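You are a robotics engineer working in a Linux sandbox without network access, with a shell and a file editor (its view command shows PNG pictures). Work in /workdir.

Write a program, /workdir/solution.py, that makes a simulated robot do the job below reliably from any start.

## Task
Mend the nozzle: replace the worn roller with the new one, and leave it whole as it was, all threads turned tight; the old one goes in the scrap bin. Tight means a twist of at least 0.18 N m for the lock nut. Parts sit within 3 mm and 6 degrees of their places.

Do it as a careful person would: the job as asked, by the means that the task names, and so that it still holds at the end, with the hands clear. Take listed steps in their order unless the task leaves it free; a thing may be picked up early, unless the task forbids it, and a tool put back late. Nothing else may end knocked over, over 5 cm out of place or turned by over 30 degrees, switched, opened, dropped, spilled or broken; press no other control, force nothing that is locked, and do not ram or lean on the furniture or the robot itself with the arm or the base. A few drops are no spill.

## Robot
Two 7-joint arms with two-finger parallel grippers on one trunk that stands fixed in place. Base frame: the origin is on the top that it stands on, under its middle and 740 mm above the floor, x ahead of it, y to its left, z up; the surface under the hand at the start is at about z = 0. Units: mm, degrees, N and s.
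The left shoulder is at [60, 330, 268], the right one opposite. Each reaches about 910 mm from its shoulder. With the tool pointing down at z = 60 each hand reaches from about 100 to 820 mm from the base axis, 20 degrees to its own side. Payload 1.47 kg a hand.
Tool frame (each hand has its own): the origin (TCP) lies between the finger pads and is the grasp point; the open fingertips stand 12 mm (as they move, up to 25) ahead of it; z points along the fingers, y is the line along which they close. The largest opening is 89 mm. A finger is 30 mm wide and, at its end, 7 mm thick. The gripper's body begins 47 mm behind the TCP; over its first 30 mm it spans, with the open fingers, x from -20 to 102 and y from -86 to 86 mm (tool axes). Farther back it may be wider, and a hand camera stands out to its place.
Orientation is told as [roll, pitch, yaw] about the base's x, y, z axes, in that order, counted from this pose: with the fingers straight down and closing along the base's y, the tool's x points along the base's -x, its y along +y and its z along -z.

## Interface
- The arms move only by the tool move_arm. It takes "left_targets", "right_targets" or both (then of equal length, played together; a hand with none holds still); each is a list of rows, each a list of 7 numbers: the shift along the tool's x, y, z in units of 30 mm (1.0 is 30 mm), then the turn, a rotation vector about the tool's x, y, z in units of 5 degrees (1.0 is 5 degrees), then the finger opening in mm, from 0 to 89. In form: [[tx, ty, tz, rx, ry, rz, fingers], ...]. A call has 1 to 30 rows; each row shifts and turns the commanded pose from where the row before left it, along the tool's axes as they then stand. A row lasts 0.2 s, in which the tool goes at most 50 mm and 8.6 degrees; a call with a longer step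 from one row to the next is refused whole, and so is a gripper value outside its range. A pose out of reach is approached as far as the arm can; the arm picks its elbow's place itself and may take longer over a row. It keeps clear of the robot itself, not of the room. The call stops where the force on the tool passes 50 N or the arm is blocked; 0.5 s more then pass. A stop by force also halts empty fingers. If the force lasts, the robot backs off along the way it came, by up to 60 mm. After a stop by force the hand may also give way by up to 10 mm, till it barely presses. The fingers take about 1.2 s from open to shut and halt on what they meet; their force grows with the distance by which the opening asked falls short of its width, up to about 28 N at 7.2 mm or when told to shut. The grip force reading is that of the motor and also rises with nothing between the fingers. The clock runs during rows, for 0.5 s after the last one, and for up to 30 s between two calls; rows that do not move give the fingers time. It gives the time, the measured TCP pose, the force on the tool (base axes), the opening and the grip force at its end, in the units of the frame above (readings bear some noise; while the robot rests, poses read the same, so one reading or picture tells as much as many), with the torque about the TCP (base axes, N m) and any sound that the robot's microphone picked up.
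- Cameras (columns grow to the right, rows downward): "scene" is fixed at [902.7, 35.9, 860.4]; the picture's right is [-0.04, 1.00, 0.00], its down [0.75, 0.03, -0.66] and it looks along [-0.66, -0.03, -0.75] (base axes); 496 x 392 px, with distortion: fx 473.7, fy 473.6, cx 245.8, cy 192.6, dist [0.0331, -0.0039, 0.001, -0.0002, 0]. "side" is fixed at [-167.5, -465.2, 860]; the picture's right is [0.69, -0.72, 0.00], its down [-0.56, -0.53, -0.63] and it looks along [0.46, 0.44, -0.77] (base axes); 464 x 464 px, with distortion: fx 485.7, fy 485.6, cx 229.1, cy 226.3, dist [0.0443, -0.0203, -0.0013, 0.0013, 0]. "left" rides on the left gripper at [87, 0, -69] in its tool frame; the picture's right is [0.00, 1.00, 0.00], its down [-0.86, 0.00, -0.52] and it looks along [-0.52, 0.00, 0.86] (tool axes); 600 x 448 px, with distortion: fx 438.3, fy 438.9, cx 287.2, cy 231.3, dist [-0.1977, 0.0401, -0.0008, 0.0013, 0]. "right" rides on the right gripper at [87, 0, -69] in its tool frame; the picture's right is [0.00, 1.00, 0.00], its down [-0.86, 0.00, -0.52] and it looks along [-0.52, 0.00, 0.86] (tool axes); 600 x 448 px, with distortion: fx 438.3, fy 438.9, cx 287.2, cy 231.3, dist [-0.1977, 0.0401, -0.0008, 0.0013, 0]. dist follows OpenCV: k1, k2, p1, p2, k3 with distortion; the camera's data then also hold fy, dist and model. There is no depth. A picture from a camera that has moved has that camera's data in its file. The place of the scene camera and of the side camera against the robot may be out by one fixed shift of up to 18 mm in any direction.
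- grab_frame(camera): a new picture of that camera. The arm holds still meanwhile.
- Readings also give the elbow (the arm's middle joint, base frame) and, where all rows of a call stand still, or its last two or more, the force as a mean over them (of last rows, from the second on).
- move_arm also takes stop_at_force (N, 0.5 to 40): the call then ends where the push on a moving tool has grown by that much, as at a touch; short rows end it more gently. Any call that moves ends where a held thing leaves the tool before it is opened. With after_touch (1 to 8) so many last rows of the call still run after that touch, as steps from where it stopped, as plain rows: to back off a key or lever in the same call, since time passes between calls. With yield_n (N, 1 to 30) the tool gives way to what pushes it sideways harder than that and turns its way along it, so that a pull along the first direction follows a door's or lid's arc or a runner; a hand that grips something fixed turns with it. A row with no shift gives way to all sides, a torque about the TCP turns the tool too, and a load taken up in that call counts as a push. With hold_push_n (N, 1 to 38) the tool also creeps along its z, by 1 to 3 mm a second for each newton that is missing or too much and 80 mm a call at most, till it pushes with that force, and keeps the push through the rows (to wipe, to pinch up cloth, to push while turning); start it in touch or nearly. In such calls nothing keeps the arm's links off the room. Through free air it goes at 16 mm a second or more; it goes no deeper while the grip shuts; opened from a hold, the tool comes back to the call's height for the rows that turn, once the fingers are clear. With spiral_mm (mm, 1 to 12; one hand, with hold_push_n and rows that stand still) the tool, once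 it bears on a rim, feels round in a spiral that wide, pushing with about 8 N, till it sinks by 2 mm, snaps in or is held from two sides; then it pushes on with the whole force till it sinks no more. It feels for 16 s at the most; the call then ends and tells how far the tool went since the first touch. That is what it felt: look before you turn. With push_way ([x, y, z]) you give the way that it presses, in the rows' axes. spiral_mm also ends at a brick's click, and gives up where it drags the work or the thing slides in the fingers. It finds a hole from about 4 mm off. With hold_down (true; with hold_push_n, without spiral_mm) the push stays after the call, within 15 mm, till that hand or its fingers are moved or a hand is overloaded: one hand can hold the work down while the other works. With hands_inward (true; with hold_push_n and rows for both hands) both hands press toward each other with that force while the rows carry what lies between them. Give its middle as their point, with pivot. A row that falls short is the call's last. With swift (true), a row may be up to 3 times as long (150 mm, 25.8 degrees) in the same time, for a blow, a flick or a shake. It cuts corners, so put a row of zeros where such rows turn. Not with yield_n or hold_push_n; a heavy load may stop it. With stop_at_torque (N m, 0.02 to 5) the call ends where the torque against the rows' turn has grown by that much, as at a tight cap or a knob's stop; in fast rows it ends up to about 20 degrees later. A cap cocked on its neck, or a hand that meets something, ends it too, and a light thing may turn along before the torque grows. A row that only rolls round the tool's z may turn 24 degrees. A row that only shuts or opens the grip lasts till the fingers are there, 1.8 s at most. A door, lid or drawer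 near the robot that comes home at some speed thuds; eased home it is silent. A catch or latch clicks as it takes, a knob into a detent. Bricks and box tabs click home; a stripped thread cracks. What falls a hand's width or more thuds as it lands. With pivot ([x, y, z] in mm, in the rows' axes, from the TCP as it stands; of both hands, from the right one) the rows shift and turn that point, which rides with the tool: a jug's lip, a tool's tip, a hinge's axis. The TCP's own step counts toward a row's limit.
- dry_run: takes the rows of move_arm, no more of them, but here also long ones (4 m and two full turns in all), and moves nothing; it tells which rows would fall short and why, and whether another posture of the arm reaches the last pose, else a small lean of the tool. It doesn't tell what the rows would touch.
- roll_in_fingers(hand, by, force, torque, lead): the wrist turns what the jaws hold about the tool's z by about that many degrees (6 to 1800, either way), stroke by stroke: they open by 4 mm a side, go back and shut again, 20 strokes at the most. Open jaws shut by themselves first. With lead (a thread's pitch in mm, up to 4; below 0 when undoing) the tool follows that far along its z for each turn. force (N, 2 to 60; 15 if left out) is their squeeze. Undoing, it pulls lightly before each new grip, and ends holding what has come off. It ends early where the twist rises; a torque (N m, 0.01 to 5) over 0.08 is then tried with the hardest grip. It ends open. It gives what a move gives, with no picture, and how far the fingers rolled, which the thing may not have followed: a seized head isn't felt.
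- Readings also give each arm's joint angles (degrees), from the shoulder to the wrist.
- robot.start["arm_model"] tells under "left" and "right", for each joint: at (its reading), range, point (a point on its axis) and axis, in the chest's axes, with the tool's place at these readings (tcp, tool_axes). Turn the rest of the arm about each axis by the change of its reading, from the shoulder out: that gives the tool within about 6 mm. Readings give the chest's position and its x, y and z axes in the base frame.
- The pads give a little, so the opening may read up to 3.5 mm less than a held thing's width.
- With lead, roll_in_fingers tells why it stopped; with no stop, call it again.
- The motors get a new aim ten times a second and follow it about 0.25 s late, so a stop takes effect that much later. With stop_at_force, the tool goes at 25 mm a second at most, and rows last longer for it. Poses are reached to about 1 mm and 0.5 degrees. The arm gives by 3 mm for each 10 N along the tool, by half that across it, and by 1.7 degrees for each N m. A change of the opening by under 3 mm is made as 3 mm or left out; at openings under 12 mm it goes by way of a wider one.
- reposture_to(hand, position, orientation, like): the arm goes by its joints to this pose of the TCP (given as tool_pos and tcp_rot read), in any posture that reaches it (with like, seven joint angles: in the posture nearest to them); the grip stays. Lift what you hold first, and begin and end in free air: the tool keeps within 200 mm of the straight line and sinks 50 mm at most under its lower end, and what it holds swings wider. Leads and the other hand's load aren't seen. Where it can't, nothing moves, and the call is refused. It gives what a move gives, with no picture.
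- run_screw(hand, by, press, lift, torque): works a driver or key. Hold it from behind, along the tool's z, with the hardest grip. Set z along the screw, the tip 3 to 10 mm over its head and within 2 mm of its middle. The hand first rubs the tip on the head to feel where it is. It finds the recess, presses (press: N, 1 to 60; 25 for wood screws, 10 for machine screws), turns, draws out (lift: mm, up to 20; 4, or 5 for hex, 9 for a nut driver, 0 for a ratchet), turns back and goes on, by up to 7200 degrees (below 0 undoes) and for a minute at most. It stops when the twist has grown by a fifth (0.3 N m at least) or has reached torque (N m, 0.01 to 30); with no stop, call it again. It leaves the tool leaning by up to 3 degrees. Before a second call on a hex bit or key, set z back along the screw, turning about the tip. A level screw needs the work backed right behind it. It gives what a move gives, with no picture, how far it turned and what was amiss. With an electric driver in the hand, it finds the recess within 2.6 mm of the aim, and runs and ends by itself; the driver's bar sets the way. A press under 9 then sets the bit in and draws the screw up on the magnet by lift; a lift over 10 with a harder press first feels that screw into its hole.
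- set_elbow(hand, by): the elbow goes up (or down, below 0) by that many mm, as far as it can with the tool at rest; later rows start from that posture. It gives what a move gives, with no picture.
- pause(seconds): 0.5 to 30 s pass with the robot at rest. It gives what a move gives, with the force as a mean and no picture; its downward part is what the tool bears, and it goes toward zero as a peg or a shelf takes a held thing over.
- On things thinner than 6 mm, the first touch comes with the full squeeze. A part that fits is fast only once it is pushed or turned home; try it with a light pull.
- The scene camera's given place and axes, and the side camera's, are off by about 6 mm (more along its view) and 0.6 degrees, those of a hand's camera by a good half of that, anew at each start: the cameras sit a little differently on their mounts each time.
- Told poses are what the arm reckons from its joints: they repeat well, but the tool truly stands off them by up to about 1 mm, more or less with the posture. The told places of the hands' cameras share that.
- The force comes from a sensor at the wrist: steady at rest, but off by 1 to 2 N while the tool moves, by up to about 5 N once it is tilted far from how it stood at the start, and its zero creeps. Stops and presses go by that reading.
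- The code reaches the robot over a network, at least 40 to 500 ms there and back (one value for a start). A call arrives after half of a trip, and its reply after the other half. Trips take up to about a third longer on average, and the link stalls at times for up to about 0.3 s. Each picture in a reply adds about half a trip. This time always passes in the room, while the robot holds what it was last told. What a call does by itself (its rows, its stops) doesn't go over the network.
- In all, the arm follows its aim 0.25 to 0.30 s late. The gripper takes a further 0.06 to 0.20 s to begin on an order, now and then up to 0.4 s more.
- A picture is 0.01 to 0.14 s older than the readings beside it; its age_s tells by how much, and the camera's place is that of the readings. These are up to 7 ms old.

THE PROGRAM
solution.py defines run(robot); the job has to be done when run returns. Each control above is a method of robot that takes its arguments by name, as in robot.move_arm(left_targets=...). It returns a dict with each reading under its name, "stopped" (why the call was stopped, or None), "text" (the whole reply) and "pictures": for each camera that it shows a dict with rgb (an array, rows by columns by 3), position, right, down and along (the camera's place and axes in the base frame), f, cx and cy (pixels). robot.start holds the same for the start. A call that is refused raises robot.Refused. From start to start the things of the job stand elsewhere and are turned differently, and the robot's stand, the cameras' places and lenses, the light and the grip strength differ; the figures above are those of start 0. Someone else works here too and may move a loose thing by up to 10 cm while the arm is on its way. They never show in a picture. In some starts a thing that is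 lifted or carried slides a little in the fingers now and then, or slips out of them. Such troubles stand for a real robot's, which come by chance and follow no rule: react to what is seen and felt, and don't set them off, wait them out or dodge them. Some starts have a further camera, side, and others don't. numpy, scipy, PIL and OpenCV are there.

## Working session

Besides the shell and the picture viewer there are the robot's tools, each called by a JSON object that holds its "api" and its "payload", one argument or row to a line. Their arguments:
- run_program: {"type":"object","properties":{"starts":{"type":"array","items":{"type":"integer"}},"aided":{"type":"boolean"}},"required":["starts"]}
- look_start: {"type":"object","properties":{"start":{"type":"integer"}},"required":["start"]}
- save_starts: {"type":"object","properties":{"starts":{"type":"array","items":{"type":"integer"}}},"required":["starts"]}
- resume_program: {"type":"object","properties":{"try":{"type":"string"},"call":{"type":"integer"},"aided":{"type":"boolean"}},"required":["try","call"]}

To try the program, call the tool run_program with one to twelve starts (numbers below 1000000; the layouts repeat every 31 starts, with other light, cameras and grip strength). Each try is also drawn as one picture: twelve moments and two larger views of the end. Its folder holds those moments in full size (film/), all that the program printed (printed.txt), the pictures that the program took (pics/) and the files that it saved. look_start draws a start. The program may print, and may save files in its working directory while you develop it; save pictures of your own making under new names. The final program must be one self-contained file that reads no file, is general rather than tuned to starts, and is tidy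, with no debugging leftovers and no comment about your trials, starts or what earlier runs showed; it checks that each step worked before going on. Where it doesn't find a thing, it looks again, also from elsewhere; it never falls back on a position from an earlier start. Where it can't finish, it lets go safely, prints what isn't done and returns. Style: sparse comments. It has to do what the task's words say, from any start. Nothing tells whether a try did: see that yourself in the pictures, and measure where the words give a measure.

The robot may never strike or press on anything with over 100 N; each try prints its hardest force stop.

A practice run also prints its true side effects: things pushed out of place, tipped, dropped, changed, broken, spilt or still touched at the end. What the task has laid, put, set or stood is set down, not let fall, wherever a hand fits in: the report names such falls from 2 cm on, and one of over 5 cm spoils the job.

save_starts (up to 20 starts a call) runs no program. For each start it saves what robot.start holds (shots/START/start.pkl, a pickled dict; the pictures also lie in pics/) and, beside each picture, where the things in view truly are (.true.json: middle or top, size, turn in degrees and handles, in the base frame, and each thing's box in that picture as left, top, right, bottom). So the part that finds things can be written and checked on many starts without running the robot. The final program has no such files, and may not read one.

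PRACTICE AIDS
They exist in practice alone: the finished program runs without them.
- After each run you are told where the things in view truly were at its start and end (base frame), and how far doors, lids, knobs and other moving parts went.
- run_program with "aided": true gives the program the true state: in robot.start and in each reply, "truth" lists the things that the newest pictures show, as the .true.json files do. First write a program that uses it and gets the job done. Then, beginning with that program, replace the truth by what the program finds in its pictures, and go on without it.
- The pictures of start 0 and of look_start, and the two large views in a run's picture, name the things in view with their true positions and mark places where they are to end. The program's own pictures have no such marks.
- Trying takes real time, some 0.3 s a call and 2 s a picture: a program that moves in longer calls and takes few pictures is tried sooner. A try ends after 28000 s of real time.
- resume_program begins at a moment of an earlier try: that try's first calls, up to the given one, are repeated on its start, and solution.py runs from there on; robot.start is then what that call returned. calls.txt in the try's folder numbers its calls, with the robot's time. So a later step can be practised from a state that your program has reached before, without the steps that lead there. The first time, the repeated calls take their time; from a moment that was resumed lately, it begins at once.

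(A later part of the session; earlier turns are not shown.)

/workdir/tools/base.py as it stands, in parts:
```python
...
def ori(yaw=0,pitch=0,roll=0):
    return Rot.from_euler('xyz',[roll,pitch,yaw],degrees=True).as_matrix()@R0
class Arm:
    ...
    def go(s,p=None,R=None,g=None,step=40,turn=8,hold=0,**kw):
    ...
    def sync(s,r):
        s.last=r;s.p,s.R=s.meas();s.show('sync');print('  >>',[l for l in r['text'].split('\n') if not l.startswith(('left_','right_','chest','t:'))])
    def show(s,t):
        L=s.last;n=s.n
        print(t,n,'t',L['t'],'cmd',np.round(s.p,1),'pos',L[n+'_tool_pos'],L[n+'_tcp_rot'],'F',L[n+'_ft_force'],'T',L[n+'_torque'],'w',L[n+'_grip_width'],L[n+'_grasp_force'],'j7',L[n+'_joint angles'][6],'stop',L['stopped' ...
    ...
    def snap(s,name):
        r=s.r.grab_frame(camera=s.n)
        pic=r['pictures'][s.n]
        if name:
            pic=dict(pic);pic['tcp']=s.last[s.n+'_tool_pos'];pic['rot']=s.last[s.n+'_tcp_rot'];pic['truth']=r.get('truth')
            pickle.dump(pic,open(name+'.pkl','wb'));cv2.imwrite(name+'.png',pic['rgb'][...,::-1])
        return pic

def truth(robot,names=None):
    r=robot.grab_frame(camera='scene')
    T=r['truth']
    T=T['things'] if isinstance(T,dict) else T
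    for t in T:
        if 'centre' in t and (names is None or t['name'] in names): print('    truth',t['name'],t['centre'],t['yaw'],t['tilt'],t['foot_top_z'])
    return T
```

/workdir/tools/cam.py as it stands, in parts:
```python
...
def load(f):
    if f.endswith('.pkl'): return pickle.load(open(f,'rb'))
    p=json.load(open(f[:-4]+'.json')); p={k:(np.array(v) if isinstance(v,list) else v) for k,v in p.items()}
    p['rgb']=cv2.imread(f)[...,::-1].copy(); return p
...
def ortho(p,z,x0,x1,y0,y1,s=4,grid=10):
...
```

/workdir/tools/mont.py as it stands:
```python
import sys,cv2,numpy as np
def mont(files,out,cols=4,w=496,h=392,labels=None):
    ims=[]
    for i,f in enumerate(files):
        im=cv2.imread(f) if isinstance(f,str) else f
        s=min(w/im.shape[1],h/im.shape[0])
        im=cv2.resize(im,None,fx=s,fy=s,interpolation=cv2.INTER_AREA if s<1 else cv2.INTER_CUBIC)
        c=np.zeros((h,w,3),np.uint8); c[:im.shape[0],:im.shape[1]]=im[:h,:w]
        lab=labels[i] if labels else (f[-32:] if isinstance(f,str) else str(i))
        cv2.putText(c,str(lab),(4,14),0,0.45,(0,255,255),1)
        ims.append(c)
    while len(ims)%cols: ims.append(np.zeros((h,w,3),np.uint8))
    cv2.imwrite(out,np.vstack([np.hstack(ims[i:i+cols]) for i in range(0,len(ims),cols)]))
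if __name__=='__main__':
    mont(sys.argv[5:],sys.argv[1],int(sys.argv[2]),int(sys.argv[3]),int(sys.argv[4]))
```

{"api": "run_program", "payload": {
  "starts": [0],
  "aided": true
}}

```text
start 0: the program ran to its end; ended at 89 s after 13 calls; force stops 0; side effects: none; picture: runs/006_start0/film.png
truly, at the start (base frame, mm): new roller middle [277.0, -348.0, 23.0], turned 124.0 degrees; sole plate middle [306.0, 20.0, 45.0], turned -90.0 degrees; lock nut middle [352.0, 96.0, 46.0], turned -90.0 degrees; lock nut middle [352.0, -56.0, 46.0], turned -90.0 degrees; worn roller middle [284.0, 20.0, 36.0], turned -90.0 degrees; scrap bin top [265.0, 345.0, 8.0], turned -90.0 degrees; turbo nozzle middle [339.0, 20.0, 31.0], turned -90.0 degrees; scrap bin middle [265.0, 345.0, 35.0], turned -90.0 degrees; leaflet middle [581.0, 81.0, 133.0], turned -100.0 degrees
truly, at the end (base frame, mm): new roller middle [277.0, -348.0, 23.0], turned 124.0 degrees; sole plate middle [305.0, 20.0, 45.0], turned -90.0 degrees; lock nut middle [351.0, 96.0, 47.0], turned 178.0 degrees; lock nut middle [351.0, -56.0, 46.0], turned -90.0 degrees; worn roller middle [284.0, 20.0, 36.0], turned -90.0 degrees; scrap bin top [265.0, 345.0, 8.0], turned -90.0 degrees; turbo nozzle middle [338.0, 20.0, 31.0], turned -90.0 degrees; leaflet middle [581.0, 81.0, 133.0], turned -100.0 degrees; scrap bin middle [265.0, 345.0, 35.0], turned -90.0 degrees
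go right t 2.5 cmd [ 330. -330.  300.] pos [330.7, -329.6, 300.5] [0.0, 0.0, 0.0] F [0.4, 0.1, -0.2] T [-0.01, 0.06, 0.01] w 88.7 0.0 j7 -156.0 stop None pics []
go left t 4.5 cmd [352.  96. 110.] pos [351.9, 96.6, 109.9] [0.0, 0.3, 0.0] F [-0.5, -0.1, 0.1] T [0.0, -0.07, 0.01] w 33.3 0.0 j7 -138.8 stop None pics []
go left t 6.7 cmd [352.  96.  71.] pos [352.4, 96.7, 70.2] [-0.1, 0.2, 0.0] F [0.1, 0.1, 0.1] T [-0.01, 0.0, 0.0] w 33.3 0.1 j7 -141.3 stop None pics []
sync left t 14.9 cmd [351.6  96.5  72.2] pos [351.6, 96.5, 72.2] [0.1, 0.0, 89.9] F [1.1, 0.4, 2.7] T [0.01, 0.0, -0.01] w 38.4 0.1 j7 -51.0 stop None pics []
  >> ['fingers rolled: -90.0', 'strokes: 2']
dict_keys(['stopped', 'text', 't', 'left_tool_pos', 'left_tcp_rot', 'left_ft_force', 'left_mean force', 'left_torque', 'left_grip_width', 'left_grasp_force', 'left_joint angles', 'left_elbow', 'right_tool_pos', 'right_tcp_rot', 'right_ft_force', 'right_mean force', 'right_torque', 'right_grip_width', 'right_grasp_force', 'right_joint angles', 'right_elbow', 'chest position', 'chest axes', 'fingers rolled', 'strokes', 'truth', 'pictures'])
    truth lock nut [351.0, 96.0, 46.0] 0.0 0 [37.0, 55.0]
    truth lock nut [353.0, -56.0, 46.0] -89.0 0 [37.0, 54.0]
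sync left t 52.6 cmd [351.7  95.5  72.4] pos [351.7, 95.5, 72.4] [-0.5, -0.2, -89.0] F [1.6, -0.7, 0.3] T [0.03, -0.04, 0.0] w 37.7 0.1 j7 128.8 stop None pics []
  >> ['fingers rolled: -360.0', 'strokes: 4']
    truth lock nut [351.0, 96.0, 47.0] -12.0 0 [38.0, 56.0]
    truth lock nut [351.0, -56.0, 46.0] -90.0 0 [37.0, 54.0]
sync left t 88.7 cmd [351.2  96.8  81. ] pos [351.2, 96.8, 81.0] [1.4, 0.2, 116.8] F [0.2, 0.3, 0.0] T [-0.04, 0.03, 0.0] w 0.0 22.5 j7 -27.3 stop the grip shut on nothing pics []
  >> ['fingers rolled: -200.0', 'strokes: 2', 'stopped: the grip shut on nothing']
    truth lock nut [351.0, 96.0, 47.0] 178.0 0 [39.0, 56.0]
    truth lock nut [351.0, -56.0, 46.0] -90.0 0 [37.0, 54.0]
```

```bash
cd /workdir; D=runs/006_start0; python3 tools/mont.py view/m1.png 2 800 600 $D/a{0,1,2,3}.png; ls $D/film; cat $D/calls.txt
```

```text
00_0s.png
01_7s.png
02_7s.png
03_15s.png
04_15s.png
05_53s.png
06_53s.png
07_53s.png
08_89s.png
09_89s.png
10_89s.png
11_89s.png
1 2.5 s move_arm
2 4.5 s move_arm
3 6.7 s move_arm
4 6.8 s grab_frame
5 14.9 s roll_in_fingers
6 15.0 s grab_frame
7 15.2 s grab_frame
8 52.6 s roll_in_fingers
9 52.7 s grab_frame
10 52.9 s grab_frame
11 88.7 s roll_in_fingers
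12 88.9 s grab_frame
13 89.1 s grab_frame
```

View /workdir/view/m1.png

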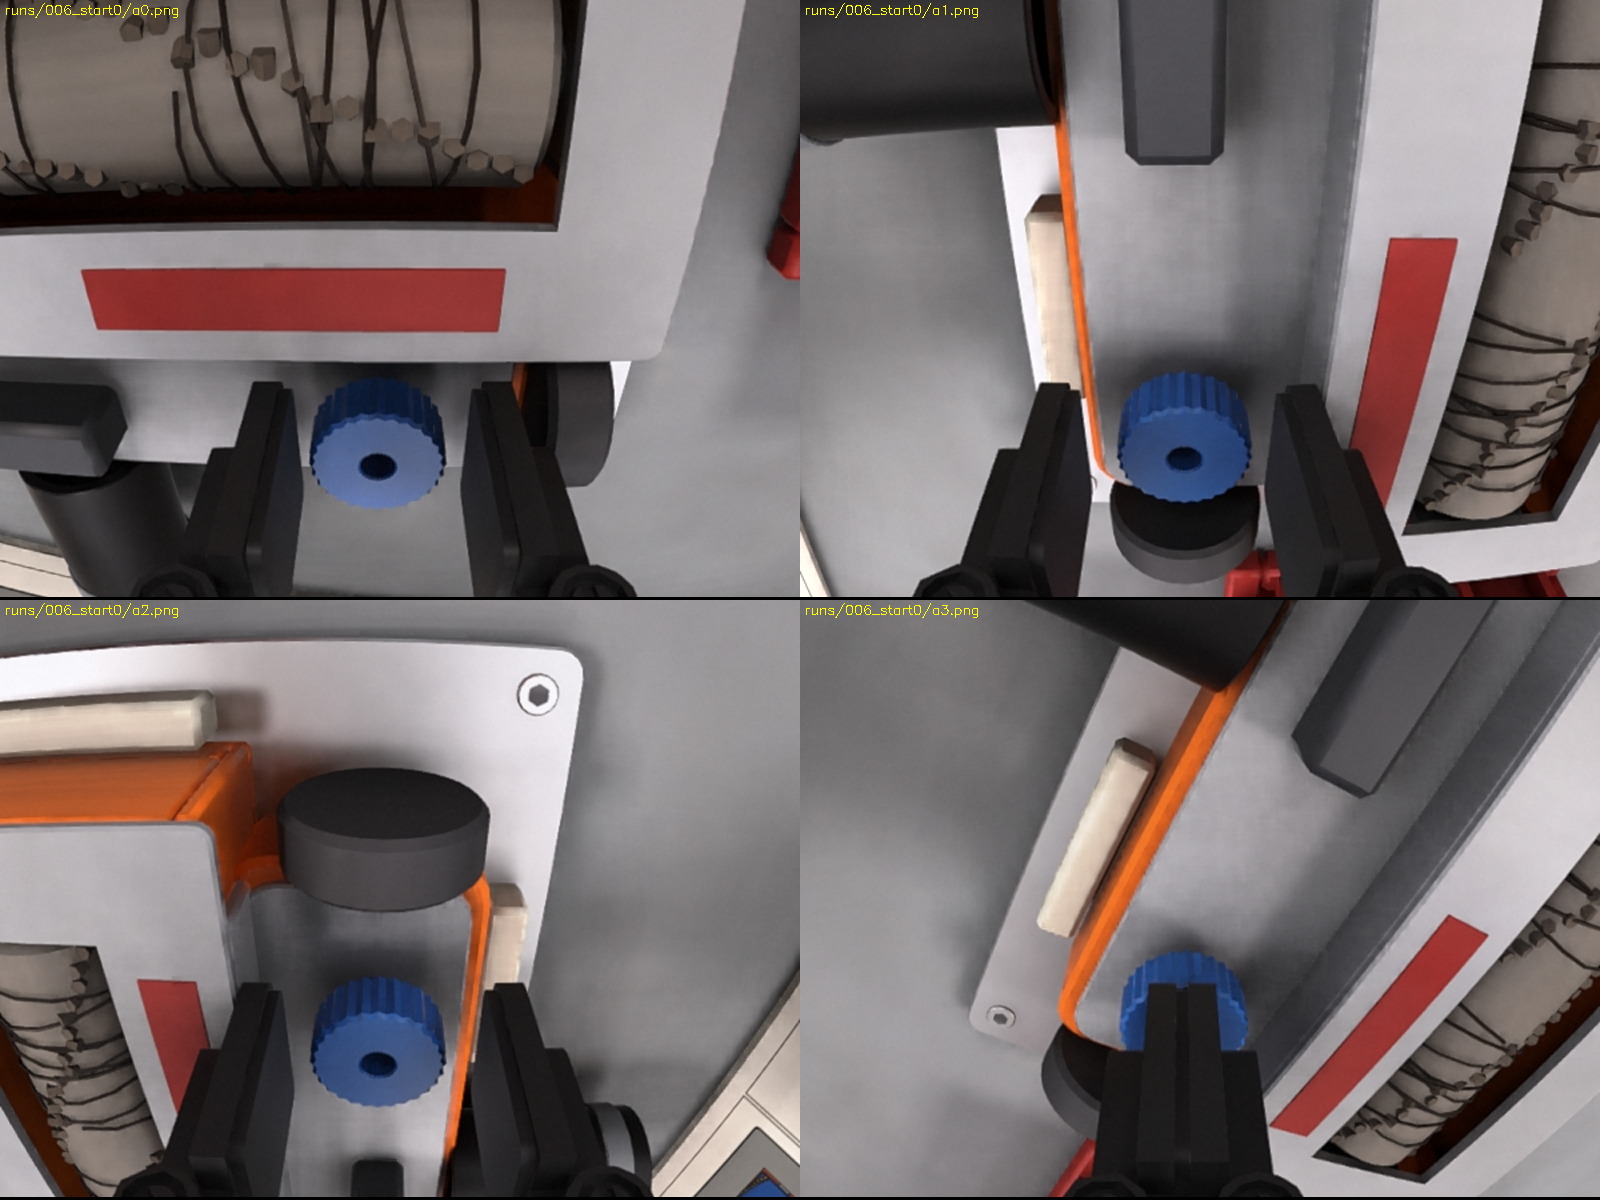

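```bash
cd /workdir; cat tools/base.py > solution.py; cat >> solution.py <<'E'
def spin(A,deg,dz=0,g=None,rate=24,**kw):
    g=A.g if g is None else g
    n=int(np.ceil(abs(deg)/rate))
    rows=[[0,0,-dz/n/30,0,0,-deg/n/5,g]]*n
    A.last=A.r.move_arm(**{A.n+'_targets':rows},**kw);A.g=g
    if A.last['stopped']: A.sync(A.last)
    else:
        A.p=A.p+[0,0,dz];A.R=Rot.from_euler('z',deg,degrees=True).as_matrix()@A.R;A.show('spin')
def run(robot):
    L=Arm(robot,'left');Rr=Arm(robot,'right')
    Rr.go([330,-330,300])
    L.go([352,96,110],ori(0),g=31)
    z=71
    for k in range(12):
        L.go([352,96,z],ori(0),step=10)
        L.go(g=0)
        try: spin(L,270,.75)
        except robot.Refused as e:
            print(e);spin(L,270,0)
        z+=.75
        L.go(L.p+[0,0,1.5],hold=3)
        truth(robot,['lock nut','turbo nozzle'])
        L.go(L.p-[0,0,1.5])
        L.go(g=31)
        L.go(L.p+[0,0,12])
        spin(L,-270)
        if k>5: L.snap(f'a{k}')
E
```

```text
(no output)
```

{"api": "run_program", "payload": {
  "starts": [0],
  "aided": true
}}

```text
start 0: the program ran to its end; ended at 167 s after 116 calls; force stops 0; side effects: none; picture: runs/007_start0/film.png
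truly, at the start (base frame, mm): new roller middle [277.0, -348.0, 23.0], turned 124.0 degrees; sole plate middle [306.0, 20.0, 45.0], turned -90.0 degrees; lock nut middle [352.0, 96.0, 46.0], turned -90.0 degrees; lock nut middle [352.0, -56.0, 46.0], turned -90.0 degrees; worn roller middle [284.0, 20.0, 36.0], turned -90.0 degrees; scrap bin top [265.0, 345.0, 8.0], turned -90.0 degrees; turbo nozzle middle [339.0, 20.0, 31.0], turned -90.0 degrees; scrap bin middle [265.0, 345.0, 35.0], turned -90.0 degrees; leaflet middle [581.0, 81.0, 133.0], turned -100.0 degrees
truly, at the end (base frame, mm): new roller middle [277.0, -348.0, 23.0], turned 124.0 degrees; sole plate middle [306.0, 19.0, 45.0], turned -90.0 degrees; lock nut middle [352.0, 96.0, 52.0], turned -90.0 degrees; lock nut middle [353.0, -56.0, 46.0], turned -89.0 degrees; worn roller middle [285.0, 20.0, 36.0], turned -90.0 degrees; scrap bin top [265.0, 345.0, 8.0], turned -90.0 degrees; turbo nozzle middle [339.0, 20.0, 31.0], turned -90.0 degrees; leaflet middle [581.0, 81.0, 133.0], turned -100.0 degrees; scrap bin middle [265.0, 345.0, 35.0], turned -90.0 degrees
, -0.05, 0.0] w 25.2 27.6 j7 128.1 stop None pics []
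go left t 147.1 cmd [352.   96.   80.8] pos [352.2, 95.6, 81.4] [0.0, 0.0, -90.1] F [-0.2, 0.0, -0.3] T [-0.01, -0.03, 0.0] w 25.2 27.9 j7 127.9 stop None pics []
    truth lock nut [352.0, 96.0, 55.0] 0.0 0 [46.0, 63.0]
    truth lock nut [353.0, -56.0, 46.0] -89.0 0 [37.0, 54.0]
    truth turbo nozzle [339.0, 20.0, 31.0] -90.0 0 [8.0, 53.0]
go left t 148.2 cmd [352.   96.   79.2] pos [352.2, 95.9, 79.5] [0.0, 0.0, -90.1] F [0.1, 0.3, -0.6] T [-0.04, 0.01, 0.0] w 25.2 28.0 j7 127.9 stop None pics []
go left t 149.8 cmd [352.   96.   79.2] pos [352.2, 96.0, 79.4] [0.0, 0.0, -90.1] F [0.0, 0.3, -0.5] T [-0.04, 0.0, 0.0] w 31.3 0.1 j7 127.9 stop None pics []
go left t 150.6 cmd [352.   96.   91.2] pos [351.6, 96.0, 91.6] [0.1, 0.0, -90.1] F [-0.2, 0.1, -0.5] T [-0.01, -0.02, 0.0] w 31.3 0.0 j7 127.5 stop None pics []
spin left t 153.7 cmd [352.   96.   91.2] pos [352.0, 96.1, 91.3] [0.0, 0.0, -0.2] F [-0.2, 0.2, -0.2] T [-0.04, -0.02, 0.0] w 31.3 0.0 j7 -141.6 stop None pics []
go left t 155.1 cmd [352.   96.   79.2] pos [352.3, 96.0, 79.8] [0.0, 0.0, 0.1] F [0.2, 0.2, 0.0] T [-0.03, 0.04, 0.0] w 31.3 0.1 j7 -141.3 stop None pics []
go left t 156.4 cmd [352.   96.   79.2] pos [352.2, 96.1, 79.7] [0.0, 0.0, 0.1] F [0.1, 0.2, 0.0] T [-0.04, 0.02, 0.0] w 25.2 28.1 j7 -141.3 stop None pics []
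spin left t 159.4 cmd [352.  96.  80.] pos [352.1, 96.1, 81.2] [0.1, -0.2, -90.0] F [0.3, 0.1, -0.1] T [-0.01, 0.05, -0.01] w 25.2 27.9 j7 127.7 stop None pics []
go left t 160.9 cmd [352.   96.   81.5] pos [351.9, 96.1, 82.6] [0.1, -0.2, -90.2] F [0.0, 0.4, -0.2] T [-0.06, 0.02, 0.0] w 25.2 28.3 j7 127.4 stop None pics []
    truth lock nut [352.0, 96.0, 55.0] -90.0 0 [46.0, 63.0]
    truth lock nut [353.0, -56.0, 46.0] -89.0 0 [37.0, 54.0]
    truth turbo nozzle [339.0, 20.0, 31.0] -90.0 0 [8.0, 53.0]
go left t 162.0 cmd [352.  96.  80.] pos [352.1, 95.9, 81.2] [0.1, -0.2, -90.2] F [0.0, 0.3, 0.0] T [-0.04, 0.01, 0.0] w 25.2 27.6 j7 127.5 stop None pics []
go left t 163.1 cmd [352.  96.  80.] pos [352.2, 95.9, 81.2] [0.1, -0.2, -89.7] F [0.0, 0.2, 0.0] T [-0.03, 0.0, 0.0] w 31.3 0.1 j7 128.0 stop None pics []
go left t 163.9 cmd [352.  96.  92.] pos [352.0, 95.9, 93.3] [0.1, -0.2, -89.7] F [-0.1, 0.0, -0.3] T [0.0, 0.0, 0.0] w 31.3 0.1 j7 127.5 stop None pics []
spin left t 167.0 cmd [352.  96.  92.] pos [352.5, 95.8, 93.2] [-0.1, 0.1, -0.2] F [0.1, 0.0, -0.3] T [-0.01, 0.02, 0.0] w 31.3 0.0 j7 -141.9 stop None pics []
```

```bash
cd /workdir; cat runs/007*/printed.txt | sed 's/ stop None pics \[\]//; s/left t //; s/cmd \[[^]]*\]//' | grep -v -e '-5[56].0' | cut -c1-170 | awk '{print}' | head -130
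```

```text
go right t 2.5  pos [330.7, -329.6, 300.5] [0.0, 0.0, 0.0] F [0.4, 0.1, -0.2] T [-0.01, 0.06, 0.01] w 88.7 0.0 j7 -156.0
go 4.5  pos [351.9, 96.6, 109.9] [0.0, 0.3, 0.0] F [-0.5, -0.1, 0.1] T [0.0, -0.07, 0.01] w 31.3 0.0 j7 -138.8
go 6.0  pos [352.6, 96.3, 70.2] [-0.1, 0.2, 0.0] F [-0.2, 0.1, 0.0] T [-0.01, -0.04, 0.0] w 31.3 0.1 j7 -141.3
go 7.5  pos [352.4, 96.2, 70.4] [-0.2, 0.2, 0.0] F [-0.3, -0.3, 0.3] T [-0.07, -0.07, 0.04] w 25.2 27.6 j7 -141.3
spin 10.6  pos [351.9, 95.9, 72.4] [-0.1, 0.0, -89.8] F [-1.6, -0.1, 2.6] T [-0.01, -0.05, -0.04] w 25.2 28.1 j7 129.0
go 12.1  pos [351.8, 96.0, 72.4] [-0.1, 0.0, -89.9] F [0.1, -0.8, -3.1] T [0.02, -0.08, 0.01] w 25.2 27.8 j7 128.9
    truth lock nut [352.0, 97.0, 46.0] 179.0 0 [38.0, 55.0]
    truth turbo nozzle [339.0, 21.0, 31.0] -90.0 0 [8.0, 53.0]
go 13.2  pos [351.8, 96.0, 72.4] [-0.1, 0.0, -89.9] F [-1.0, 0.5, -0.3] T [-0.01, -0.06, 0.03] w 25.2 28.0 j7 128.9
go 14.2  pos [352.2, 95.8, 71.9] [-0.1, 0.0, -89.9] F [0.5, -0.2, 1.3] T [0.0, -0.01, 0.01] w 31.3 0.1 j7 128.8
go 15.1  pos [352.0, 96.7, 83.3] [-0.1, 0.0, -89.9] F [-0.2, -0.1, -0.2] T [0.01, -0.03, 0.0] w 31.3 0.1 j7 129.1
spin 18.1  pos [351.9, 96.3, 83.7] [-0.2, 0.0, -0.3] F [-0.2, -0.1, -0.3] T [0.01, -0.03, -0.01] w 31.3 0.0 j7 -141.0
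go 19.2  pos [352.4, 96.1, 72.0] [-0.2, 0.0, 0.0] F [0.3, 0.0, 0.4] T [-0.01, 0.02, 0.0] w 31.3 0.0 j7 -141.2
go 20.7  pos [351.8, 96.8, 72.0] [-0.1, 0.1, 0.0] F [-0.8, 2.0, 0.3] T [0.02, -0.02, 0.01] w 25.2 27.8 j7 -141.1
spin 23.8  pos [351.7, 96.1, 72.9] [0.1, 0.0, -89.9] F [-0.1, -0.4, -0.2] T [0.06, 0.0, 0.02] w 25.2 27.9 j7 129.0
go 25.2  pos [351.5, 96.2, 73.4] [0.1, 0.1, -90.1] F [-0.2, -0.4, -4.8] T [0.07, -0.02, -0.01] w 25.2 27.8 j7 129.0
    truth lock nut [352.0, 96.0, 48.0] 89.0 0 [39.0, 56.0]
    truth turbo nozzle [339.0, 20.0, 31.0] -90.0 0 [8.0, 54.0]
go 26.3  pos [351.9, 96.0, 72.9] [0.2, 0.0, -90.0] F [0.0, -0.2, -2.0] T [0.03, -0.02, -0.01] w 25.2 27.8 j7 128.9
go 27.4  pos [352.0, 96.0, 73.0] [0.2, 0.0, -90.0] F [0.1, -0.2, -0.1] T [0.02, 0.01, 0.0] w 31.3 0.1 j7 128.9
go 28.3  pos [352.4, 96.6, 85.0] [0.2, -0.1, -90.0] F [-0.3, 0.0, 0.1] T [0.01, -0.05, 0.0] w 31.3 0.2 j7 128.8
spin 31.4  pos [351.9, 96.4, 85.1] [0.1, -0.1, -0.1] F [0.1, -0.1, -0.1] T [0.02, 0.0, 0.01] w 31.3 0.0 j7 -140.7
go 32.4  pos [352.0, 96.2, 73.2] [0.1, 0.0, 0.0] F [-0.1, 0.0, 0.0] T [-0.01, -0.02, -0.01] w 31.3 0.1 j7 -140.9
go 33.7  pos [351.7, 96.3, 72.8] [0.1, 0.0, 0.0] F [-0.2, -0.5, -0.1] T [-0.03, 0.02, 0.01] w 25.2 28.0 j7 -140.9
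spin 37.5  pos [351.5, 96.7, 73.6] [0.1, -0.1, -90.1] F [-0.1, -0.3, -0.8] T [-0.01, -0.01, 0.03] w 25.2 28.0 j7 128.4
go 39.0  pos [352.2, 96.4, 75.2] [0.2, 0.1, -90.2] F [-0.4, -0.4, -4.7] T [0.05, -0.05, -0.02] w 25.2 27.7 j7 128.6
    truth lock nut [352.0, 96.0, 50.0] -1.0 0 [41.0, 58.0]
    truth turbo nozzle [339.0, 20.0, 32.0] -90.0 0 [8.0, 55.0]
go 40.1  pos [352.2, 96.6, 74.3] [0.2, -0.2, -90.2] F [0.1, 0.5, -3.6] T [-0.14, -0.06, -0.02] w 25.2 28.1 j7 128.2
go 41.9  pos [352.0, 96.7, 73.9] [0.1, -0.2, -90.2] F [-0.4, -0.3, 0.1] T [0.05, -0.07, 0.0] w 31.3 0.0 j7 128.2
go 42.8  pos [351.6, 96.0, 86.7] [0.2, -0.2, -90.2] F [0.0, -0.2, -0.1] T [0.02, -0.01, 0.0] w 31.3 0.1 j7 128.2
spin 45.9  pos [351.8, 96.4, 85.7] [-0.1, 0.2, -0.4] F [-0.2, -0.1, 0.1] T [0.01, -0.03, 0.01] w 31.3 0.1 j7 -141.7
go 47.0  pos [352.1, 96.1, 73.9] [0.0, 0.2, -0.1] F [-0.1, 0.2, 0.4] T [-0.03, -0.03, 0.0] w 31.3 0.0 j7 -141.6
go 48.3  pos [352.1, 96.2, 74.0] [0.0, 0.2, -0.1] F [-0.1, 0.4, 0.7] T [0.0, -0.01, 0.01] w 25.2 27.7 j7 -141.6
spin 51.4  pos [352.1, 96.5, 75.0] [-0.1, 0.1, -90.0] F [-0.6, 0.0, -0.1] T [0.0, -0.05, 0.0] w 25.2 28.3 j7 128.5
go 52.8  pos [351.9, 96.6, 75.5] [-0.1, 0.2, -90.1] F [-0.4, -0.7, -4.7] T [0.08, -0.03, -0.01] w 25.2 27.9 j7 128.5
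    truth lock nut [352.0, 96.0, 49.0] -91.0 0 [40.0, 58.0]
    truth turbo nozzle [339.0, 20.0, 31.0] -90.0 0 [8.0, 54.0]
go 53.9  pos [352.2, 96.5, 75.0] [0.0, 0.1, -90.1] F [-0.3, 0.0, -2.4] T [0.06, -0.03, -0.02] w 25.2 27.6 j7 128.4
go 55.0  pos [352.3, 96.4, 75.2] [0.0, 0.1, -90.1] F [-0.2, -0.1, -0.1] T [0.01, -0.02, -0.01] w 31.3 0.0 j7 128.4
go 55.9  pos [351.6, 96.8, 87.5] [0.0, 0.1, -90.1] F [-0.3, -0.1, -0.1] T [0.01, -0.06, -0.01] w 31.3 0.0 j7 128.1
spin 58.9  pos [351.7, 96.3, 87.2] [-0.2, 0.2, 0.0] F [-0.2, 0.0, -0.3] T [-0.01, -0.03, 0.0] w 31.3 0.0 j7 -141.5
go 60.0  pos [351.8, 96.3, 75.3] [-0.1, 0.2, 0.3] F [0.3, 0.3, -0.3] T [-0.04, 0.05, 0.0] w 31.3 0.1 j7 -141.3
go 61.5  pos [351.8, 96.4, 75.5] [-0.1, 0.2, -0.2] F [0.2, 0.4, -0.1] T [-0.03, 0.04, 0.01] w 25.2 27.6 j7 -141.8
spin 64.6  pos [351.7, 96.2, 76.2] [-0.1, 0.1, -89.8] F [-0.5, 0.1, 0.0] T [0.0, -0.02, -0.03] w 25.2 28.0 j7 128.5
go 66.0  pos [351.5, 96.3, 76.7] [-0.1, 0.2, -89.9] F [-0.7, -0.4, -4.6] T [0.03, -0.06, -0.02] w 25.2 28.2 j7 128.5
    truth lock nut [352.0, 96.0, 50.0] 179.0 0 [41.0, 59.0]
    truth turbo nozzle [339.0, 20.0, 31.0] -90.0 0 [8.0, 54.0]
go 67.1  pos [351.8, 96.2, 76.2] [-0.1, 0.1, -89.9] F [-0.3, 0.2, -2.8] T [0.0, -0.04, -0.02] w 25.2 28.0 j7 128.4
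go 68.2  pos [351.9, 96.1, 76.4] [-0.1, 0.1, -89.9] F [-0.1, 0.2, -0.1] T [-0.04, -0.02, -0.01] w 30.3 0.1 j7 128.4
go 69.0  pos [351.4, 96.6, 88.8] [-0.1, 0.1, -89.9] F [0.1, 0.1, -0.3] T [-0.02, 0.02, 0.0] w 30.3 0.1 j7 128.0
spin 72.1  pos [352.6, 96.1, 88.3] [-0.1, -0.1, -0.2] F [-0.1, 0.0, 0.1] T [0.0, -0.02, 0.0] w 30.3 0.1 j7 -141.5
go 73.2  pos [352.1, 95.9, 76.3] [0.0, -0.1, 0.0] F [0.0, -0.1, -0.1] T [0.0, 0.01, 0.0] w 30.3 0.2 j7 -141.3
go 74.7  pos [352.1, 96.0, 76.4] [-0.1, -0.1, 0.0] F [0.0, -0.4, 0.1] T [-0.02, -0.01, 0.01] w 25.2 27.3 j7 -141.3
spin 77.7  pos [352.2, 96.3, 76.9] [0.0, -0.1, -89.8] F [0.1, -0.5, -1.6] T [-0.03, -0.01, -0.03] w 25.2 27.8 j7 128.1
go 79.2  pos [352.1, 96.5, 77.8] [0.0, -0.1, -89.8] F [-0.2, 0.0, -2.4] T [0.01, -0.01, -0.01] w 25.2 28.0 j7 128.2
    truth lock nut [352.0, 97.0, 51.0] 89.0 0 [42.0, 60.0]
    truth turbo nozzle [339.0, 21.0, 31.0] -90.0 0 [8.0, 54.0]
go 80.2  pos [352.2, 96.4, 77.1] [0.0, -0.2, -89.8] F [0.3, 0.4, -0.5] T [-0.05, 0.02, -0.03] w 25.2 27.9 j7 128.0
go 81.5  pos [352.3, 96.2, 78.1] [0.0, -0.2, -89.8] F [-0.2, 0.3, -0.2] T [-0.05, -0.03, -0.01] w 31.3 0.0 j7 128.0
go 82.5  pos [352.0, 96.6, 89.6] [0.0, -0.2, -89.8] F [-0.3, 0.2, -0.4] T [-0.03, -0.04, -0.01] w 31.3 0.1 j7 127.6
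spin 85.7  pos [351.8, 96.2, 89.4] [-0.1, 0.0, 0.0] F [0.3, 0.5, -0.2] T [-0.07, 0.04, -0.01] w 31.3 0.0 j7 -141.4
go 86.7  pos [352.7, 95.8, 77.7] [-0.1, 0.0, -0.1] F [-0.1, 0.0, -0.3] T [-0.01, -0.02, 0.01] w 31.3 0.0 j7 -141.5
go 88.0  pos [352.6, 96.3, 77.6] [-0.1, 0.0, 0.0] F [0.1, 0.7, -0.1] T [-0.04, -0.01, 0.01] w 25.2 28.1 j7 -141.6
spin 91.1  pos [351.7, 96.4, 78.1] [-0.2, 0.0, -90.0] F [0.6, -0.1, -1.9] T [-0.02, 0.03, -0.03] w 25.2 27.8 j7 127.9
go 92.5  pos [351.5, 96.4, 78.6] [-0.2, 0.0, -90.1] F [-0.1, -0.3, -3.7] T [0.03, 0.01, 0.01] w 25.2 27.6 j7 127.9
    truth lock nut [352.0, 97.0, 52.0] -1.0 0 [43.0, 60.0]
    truth turbo nozzle [339.0, 21.0, 31.0] -90.0 0 [8.0, 54.0]
go 93.6  pos [351.9, 96.4, 78.1] [-0.2, -0.1, -90.1] F [-0.4, 0.5, -0.8] T [0.0, 0.03, -0.01] w 25.2 27.7 j7 127.7
go 95.2  pos [352.4, 96.2, 78.8] [-0.2, 0.0, -90.1] F [-0.2, 0.3, -0.2] T [-0.04, -0.03, 0.01] w 31.3 0.1 j7 127.7
go 96.1  pos [351.8, 96.6, 90.6] [-0.1, -0.1, -90.1] F [0.0, 0.2, -0.2] T [-0.04, 0.01, 0.0] w 31.3 0.1 j7 127.3
spin 99.2  pos [352.2, 96.2, 90.9] [-0.2, -0.1, -0.3] F [0.0, -0.1, -0.4] T [0.0, 0.02, 0.0] w 31.3 0.1 j7 -141.9
go 100.4  pos [352.5, 96.3, 79.4] [-0.2, -0.1, 0.0] F [0.1, -0.3, -0.1] T [0.04, 0.01, 0.0] w 31.3 0.0 j7 -141.6
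go 101.7  pos [352.4, 96.4, 79.4] [-0.1, -0.1, 0.0] F [0.1, 0.0, 0.1] T [0.08, 0.0, 0.0] w 25.2 28.0 j7 -141.5
spin 104.8  pos [352.2, 96.1, 80.0] [0.0, -0.1, -89.9] F [-0.1, -0.8, -0.4] T [0.01, 0.01, -0.03] w 25.2 28.1 j7 127.9
go 106.3  pos [351.7, 96.4, 80.4] [0.0, 0.0, -90.0] F [-0.5, -0.3, -4.7] T [0.04, -0.04, -0.02] w 25.2 27.7 j7 127.8
    truth lock nut [352.0, 97.0, 52.0] -91.0 0 [43.0, 61.0]
    truth turbo nozzle [339.0, 21.0, 31.0] -90.0 0 [8.0, 54.0]
go 107.3  pos [351.9, 96.4, 80.0] [0.0, -0.1, -90.0] F [-1.0, 0.7, -0.9] T [0.02, -0.02, 0.0] w 25.2 27.5 j7 127.8
go 108.9  pos [351.8, 96.4, 79.9] [0.0, -0.1, -90.0] F [0.0, -0.1, -0.5] T [0.01, 0.0, 0.0] w 31.3 0.0 j7 127.8
go 109.8  pos [351.2, 96.1, 92.6] [0.1, -0.1, -90.1] F [0.0, 0.2, -0.1] T [-0.03, 0.0, 0.0] w 31.3 0.1 j7 127.5
spin 112.9  pos [352.3, 96.4, 92.2] [0.0, -0.1, -0.4] F [0.1, -0.1, -0.3] T [0.01, 0.02, 0.0] w 31.3 0.1 j7 -141.7
go 114.2  pos [351.9, 96.3, 80.0] [0.0, 0.0, -0.2] F [-0.6, 0.1, -0.4] T [-0.02, -0.09, 0.01] w 31.3 0.0 j7 -141.4
go 115.5  pos [351.7, 96.5, 79.9] [0.0, 0.0, -0.2] F [-0.6, 0.9, -0.3] T [-0.03, -0.09, 0.0] w 25.2 27.8 j7 -141.5
spin 118.6  pos [351.9, 96.4, 81.1] [0.0, -0.1, -89.8] F [0.0, -0.1, -0.4] T [0.01, -0.01, 0.0] w 25.2 27.1 j7 127.9
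go 120.0  pos [352.0, 96.4, 82.6] [0.0, -0.1, -90.0] F [-0.2, 0.0, -0.3] T [0.0, -0.03, 0.0] w 25.2 27.8 j7 127.6
    truth lock nut [352.0, 96.0, 55.0] 179.0 0 [46.0, 63.0]
    truth turbo nozzle [339.0, 21.0, 31.0] -90.0 0 [8.0, 53.0]
go 121.1  pos [352.1, 96.6, 81.7] [0.0, -0.1, -90.0] F [-0.2, -0.1, -0.3] T [0.01, -0.03, 0.0] w 25.2 28.1 j7 127.7
go 122.5  pos [352.1, 96.6, 81.7] [0.0, -0.1, -90.0] F [-0.2, -0.1, -0.2] T [0.01, -0.02, -0.01] w 31.3 0.0 j7 127.6
go 123.4  pos [351.7, 96.5, 93.2] [0.0, -0.1, -90.0] F [0.1, 0.2, -0.6] T [-0.03, 0.04, 0.0] w 31.3 0.0 j7 127.2
spin 126.5  pos [352.2, 96.4, 93.2] [0.0, -0.1, -0.2] F [-0.4, -0.1, -0.3] T [0.01, -0.06, 0.01] w 31.3 0.0 j7 -141.6
go 127.8  pos [352.2, 96.3, 81.5] [0.0, -0.1, 0.0] F [-0.2, 0.0, -0.3] T [0.0, -0.02, 0.0] w 31.3 0.0 j7 -141.3
go 129.0  pos [352.1, 96.3, 81.4] [0.0, -0.1, 0.0] F [-0.1, 0.0, -0.2] T [0.01, -0.01, -0.01] w 25.2 28.7 j7 -141.3
spin 132.1  pos [351.9, 96.2, 82.0] [0.0, 0.0, -90.1] F [0.3, -0.1, -0.5] T [0.0, 0.03, 0.0] w 25.2 27.8 j7 127.6
  !! ["left joints allow a turn about the tool's z of: [300.0, -40.0]"]
go 133.6  pos [351.9, 96.5, 84.1] [0.0, 0.0, -90.1] F [-0.1, 0.1, -0.1] T [-0.02, -0.01, -0.01] w 25.2 28.3 j7 127.5
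    truth lock nut [352.0, 97.0, 55.0] 90.0 0 [46.0, 63.0]
    truth turbo nozzle [339.0, 21.0, 31.0] -90.0 0 [8.0, 53.0]
go 134.6  pos [352.0, 96.2, 82.7] [0.0, 0.0, -90.1] F [0.1, 0.1, -0.4] T [-0.02, 0.02, 0.0] w 25.2 27.6 j7 127.6
go 135.9  pos [352.1, 96.2, 82.7] [0.0, 0.0, -90.1] F [0.1, 0.2, -0.3] T [-0.03, 0.02, 0.0] w 31.3 0.1 j7 127.6
go 136.7  pos [351.4, 96.8, 94.7] [0.0, 0.0, -90.1] F [0.0, 0.2, -0.5] T [-0.04, 0.0, 0.0] w 31.3 0.1 j7 127.1
spin 139.9  pos [351.8, 96.3, 94.1] [-0.1, -0.1, 0.0] F [-0.2, 0.1, 0.0] T [-0.01, -0.03, -0.01] w 31.3 0.0 j7 -141.5
go 141.2  pos [352.2, 95.6, 78.6] [-0.1, 0.0, 0.0] F [-0.4, 0.1, -0.1] T [-0.01, -0.05, 0.01] w 31.3 0.1 j7 -141.5
go 142.5  pos [352.1, 95.6, 78.6] [-0.1, -0.1, 0.0] F [-0.4, 0.2, 0.0] T [-0.01, -0.06, 0.01] w 25.2 27.7 j7 -141.5
spin 145.6  pos [352.1, 96.0, 79.6] [0.0, 0.0, -89.9] F [-0.4, 0.3, -0.2] T [-0.06, -0.05, 0.0] w 25.2 27.6 j7 128.1
go 147.1  pos [352.2, 95.6, 81.4] [0.0, 0.0, -90.1] F [-0.2, 0.0, -0.3] T [-0.01, -0.03, 0.0] w 25.2 27.9 j7 127.9
    truth lock nut [352.0, 96.0, 55.0] 0.0 0 [46.0, 63.0]
    truth turbo nozzle [339.0, 20.0, 31.0] -90.0 0 [8.0, 53.0]
go 148.2  pos [352.2, 95.9, 79.5] [0.0, 0.0, -90.1] F [0.1, 0.3, -0.6] T [-0.04, 0.01, 0.0] w 25.2 28.0 j7 127.9
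go 149.8  pos [352.2, 96.0, 79.4] [0.0, 0.0, -90.1] F [0.0, 0.3, -0.5] T [-0.04, 0.0, 0.0] w 31.3 0.1 j7 127.9
go 150.6  pos [351.6, 96.0, 91.6] [0.1, 0.0, -90.1] F [-0.2, 0.1, -0.5] T [-0.01, -0.02, 0.0] w 31.3 0.0 j7 127.5
spin 153.7  pos [352.0, 96.1, 91.3] [0.0, 0.0, -0.2] F [-0.2, 0.2, -0.2] T [-0.04, -0.02, 0.0] w 31.3 0.0 j7 -141.6
go 155.1  pos [352.3, 96.0, 79.8] [0.0, 0.0, 0.1] F [0.2, 0.2, 0.0] T [-0.03, 0.04, 0.0] w 31.3 0.1 j7 -141.3
go 156.4  pos [352.2, 96.1, 79.7] [0.0, 0.0, 0.1] F [0.1, 0.2, 0.0] T [-0.04, 0.02, 0.0] w 25.2 28.1 j7 -141.3
spin 159.4  pos [352.1, 96.1, 81.2] [0.1, -0.2, -90.0] F [0.3, 0.1, -0.1] T [-0.01, 0.05, -0.01] w 25.2 27.9 j7 127.7
go 160.9  pos [351.9, 96.1, 82.6] [0.1, -0.2, -90.2] F [0.0, 0.4, -0.2] T [-0.06, 0.02, 0.0] w 25.2 28.3 j7 127.4
    truth lock nut [352.0, 96.0, 55.0] -90.0 0 [46.0, 63.0]
    truth turbo nozzle [339.0, 20.0, 31.0] -90.0 0 [8.0, 53.0]
go 162.0  pos [352.1, 95.9, 81.2] [0.1, -0.2, -90.2] F [0.0, 0.3, 0.0] T [-0.04, 0.01, 0.0] w 25.2 27.6 j7 127.5
go 163.1  pos [352.2, 95.9, 81.2] [0.1, -0.2, -89.7] F [0.0, 0.2, 0.0] T [-0.03, 0.0, 0.0] w 31.3 0.1 j7 128.0
go 163.9  pos [352.0, 95.9, 93.3] [0.1, -0.2, -89.7] F [-0.1, 0.0, -0.3] T [0.0, 0.0, 0.0] w 31.3 0.1 j7 127.5
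spin 167.0  pos [352.5, 95.8, 93.2] [-0.1, 0.1, -0.2] F [0.1, 0.0, -0.3] T [-0.01, 0.02, 0.0] w 31.3 0.0 j7 -141.9
```

```bash
cd /workdir; cat > /tmp/a.py <<'E'
import sys;sys.path.insert(0,'tools')
from cam import *
from mont import mont
ims=[];lab=[]
for s,c in [(0,'scene'),(27,'scene'),(2,'scene'),(3,'scene'),(17,'scene'),(28,'side')]:
    p=load(f'shots/{s}/pics/000_{c}.png')
    ims.append(ortho(p,0,-150,700,-750,750,.62,100));lab.append(s)
mont(ims,'view/m1.png',2,930,530,lab)
E
python3 /tmp/a.py
```

```text
(no output)
```

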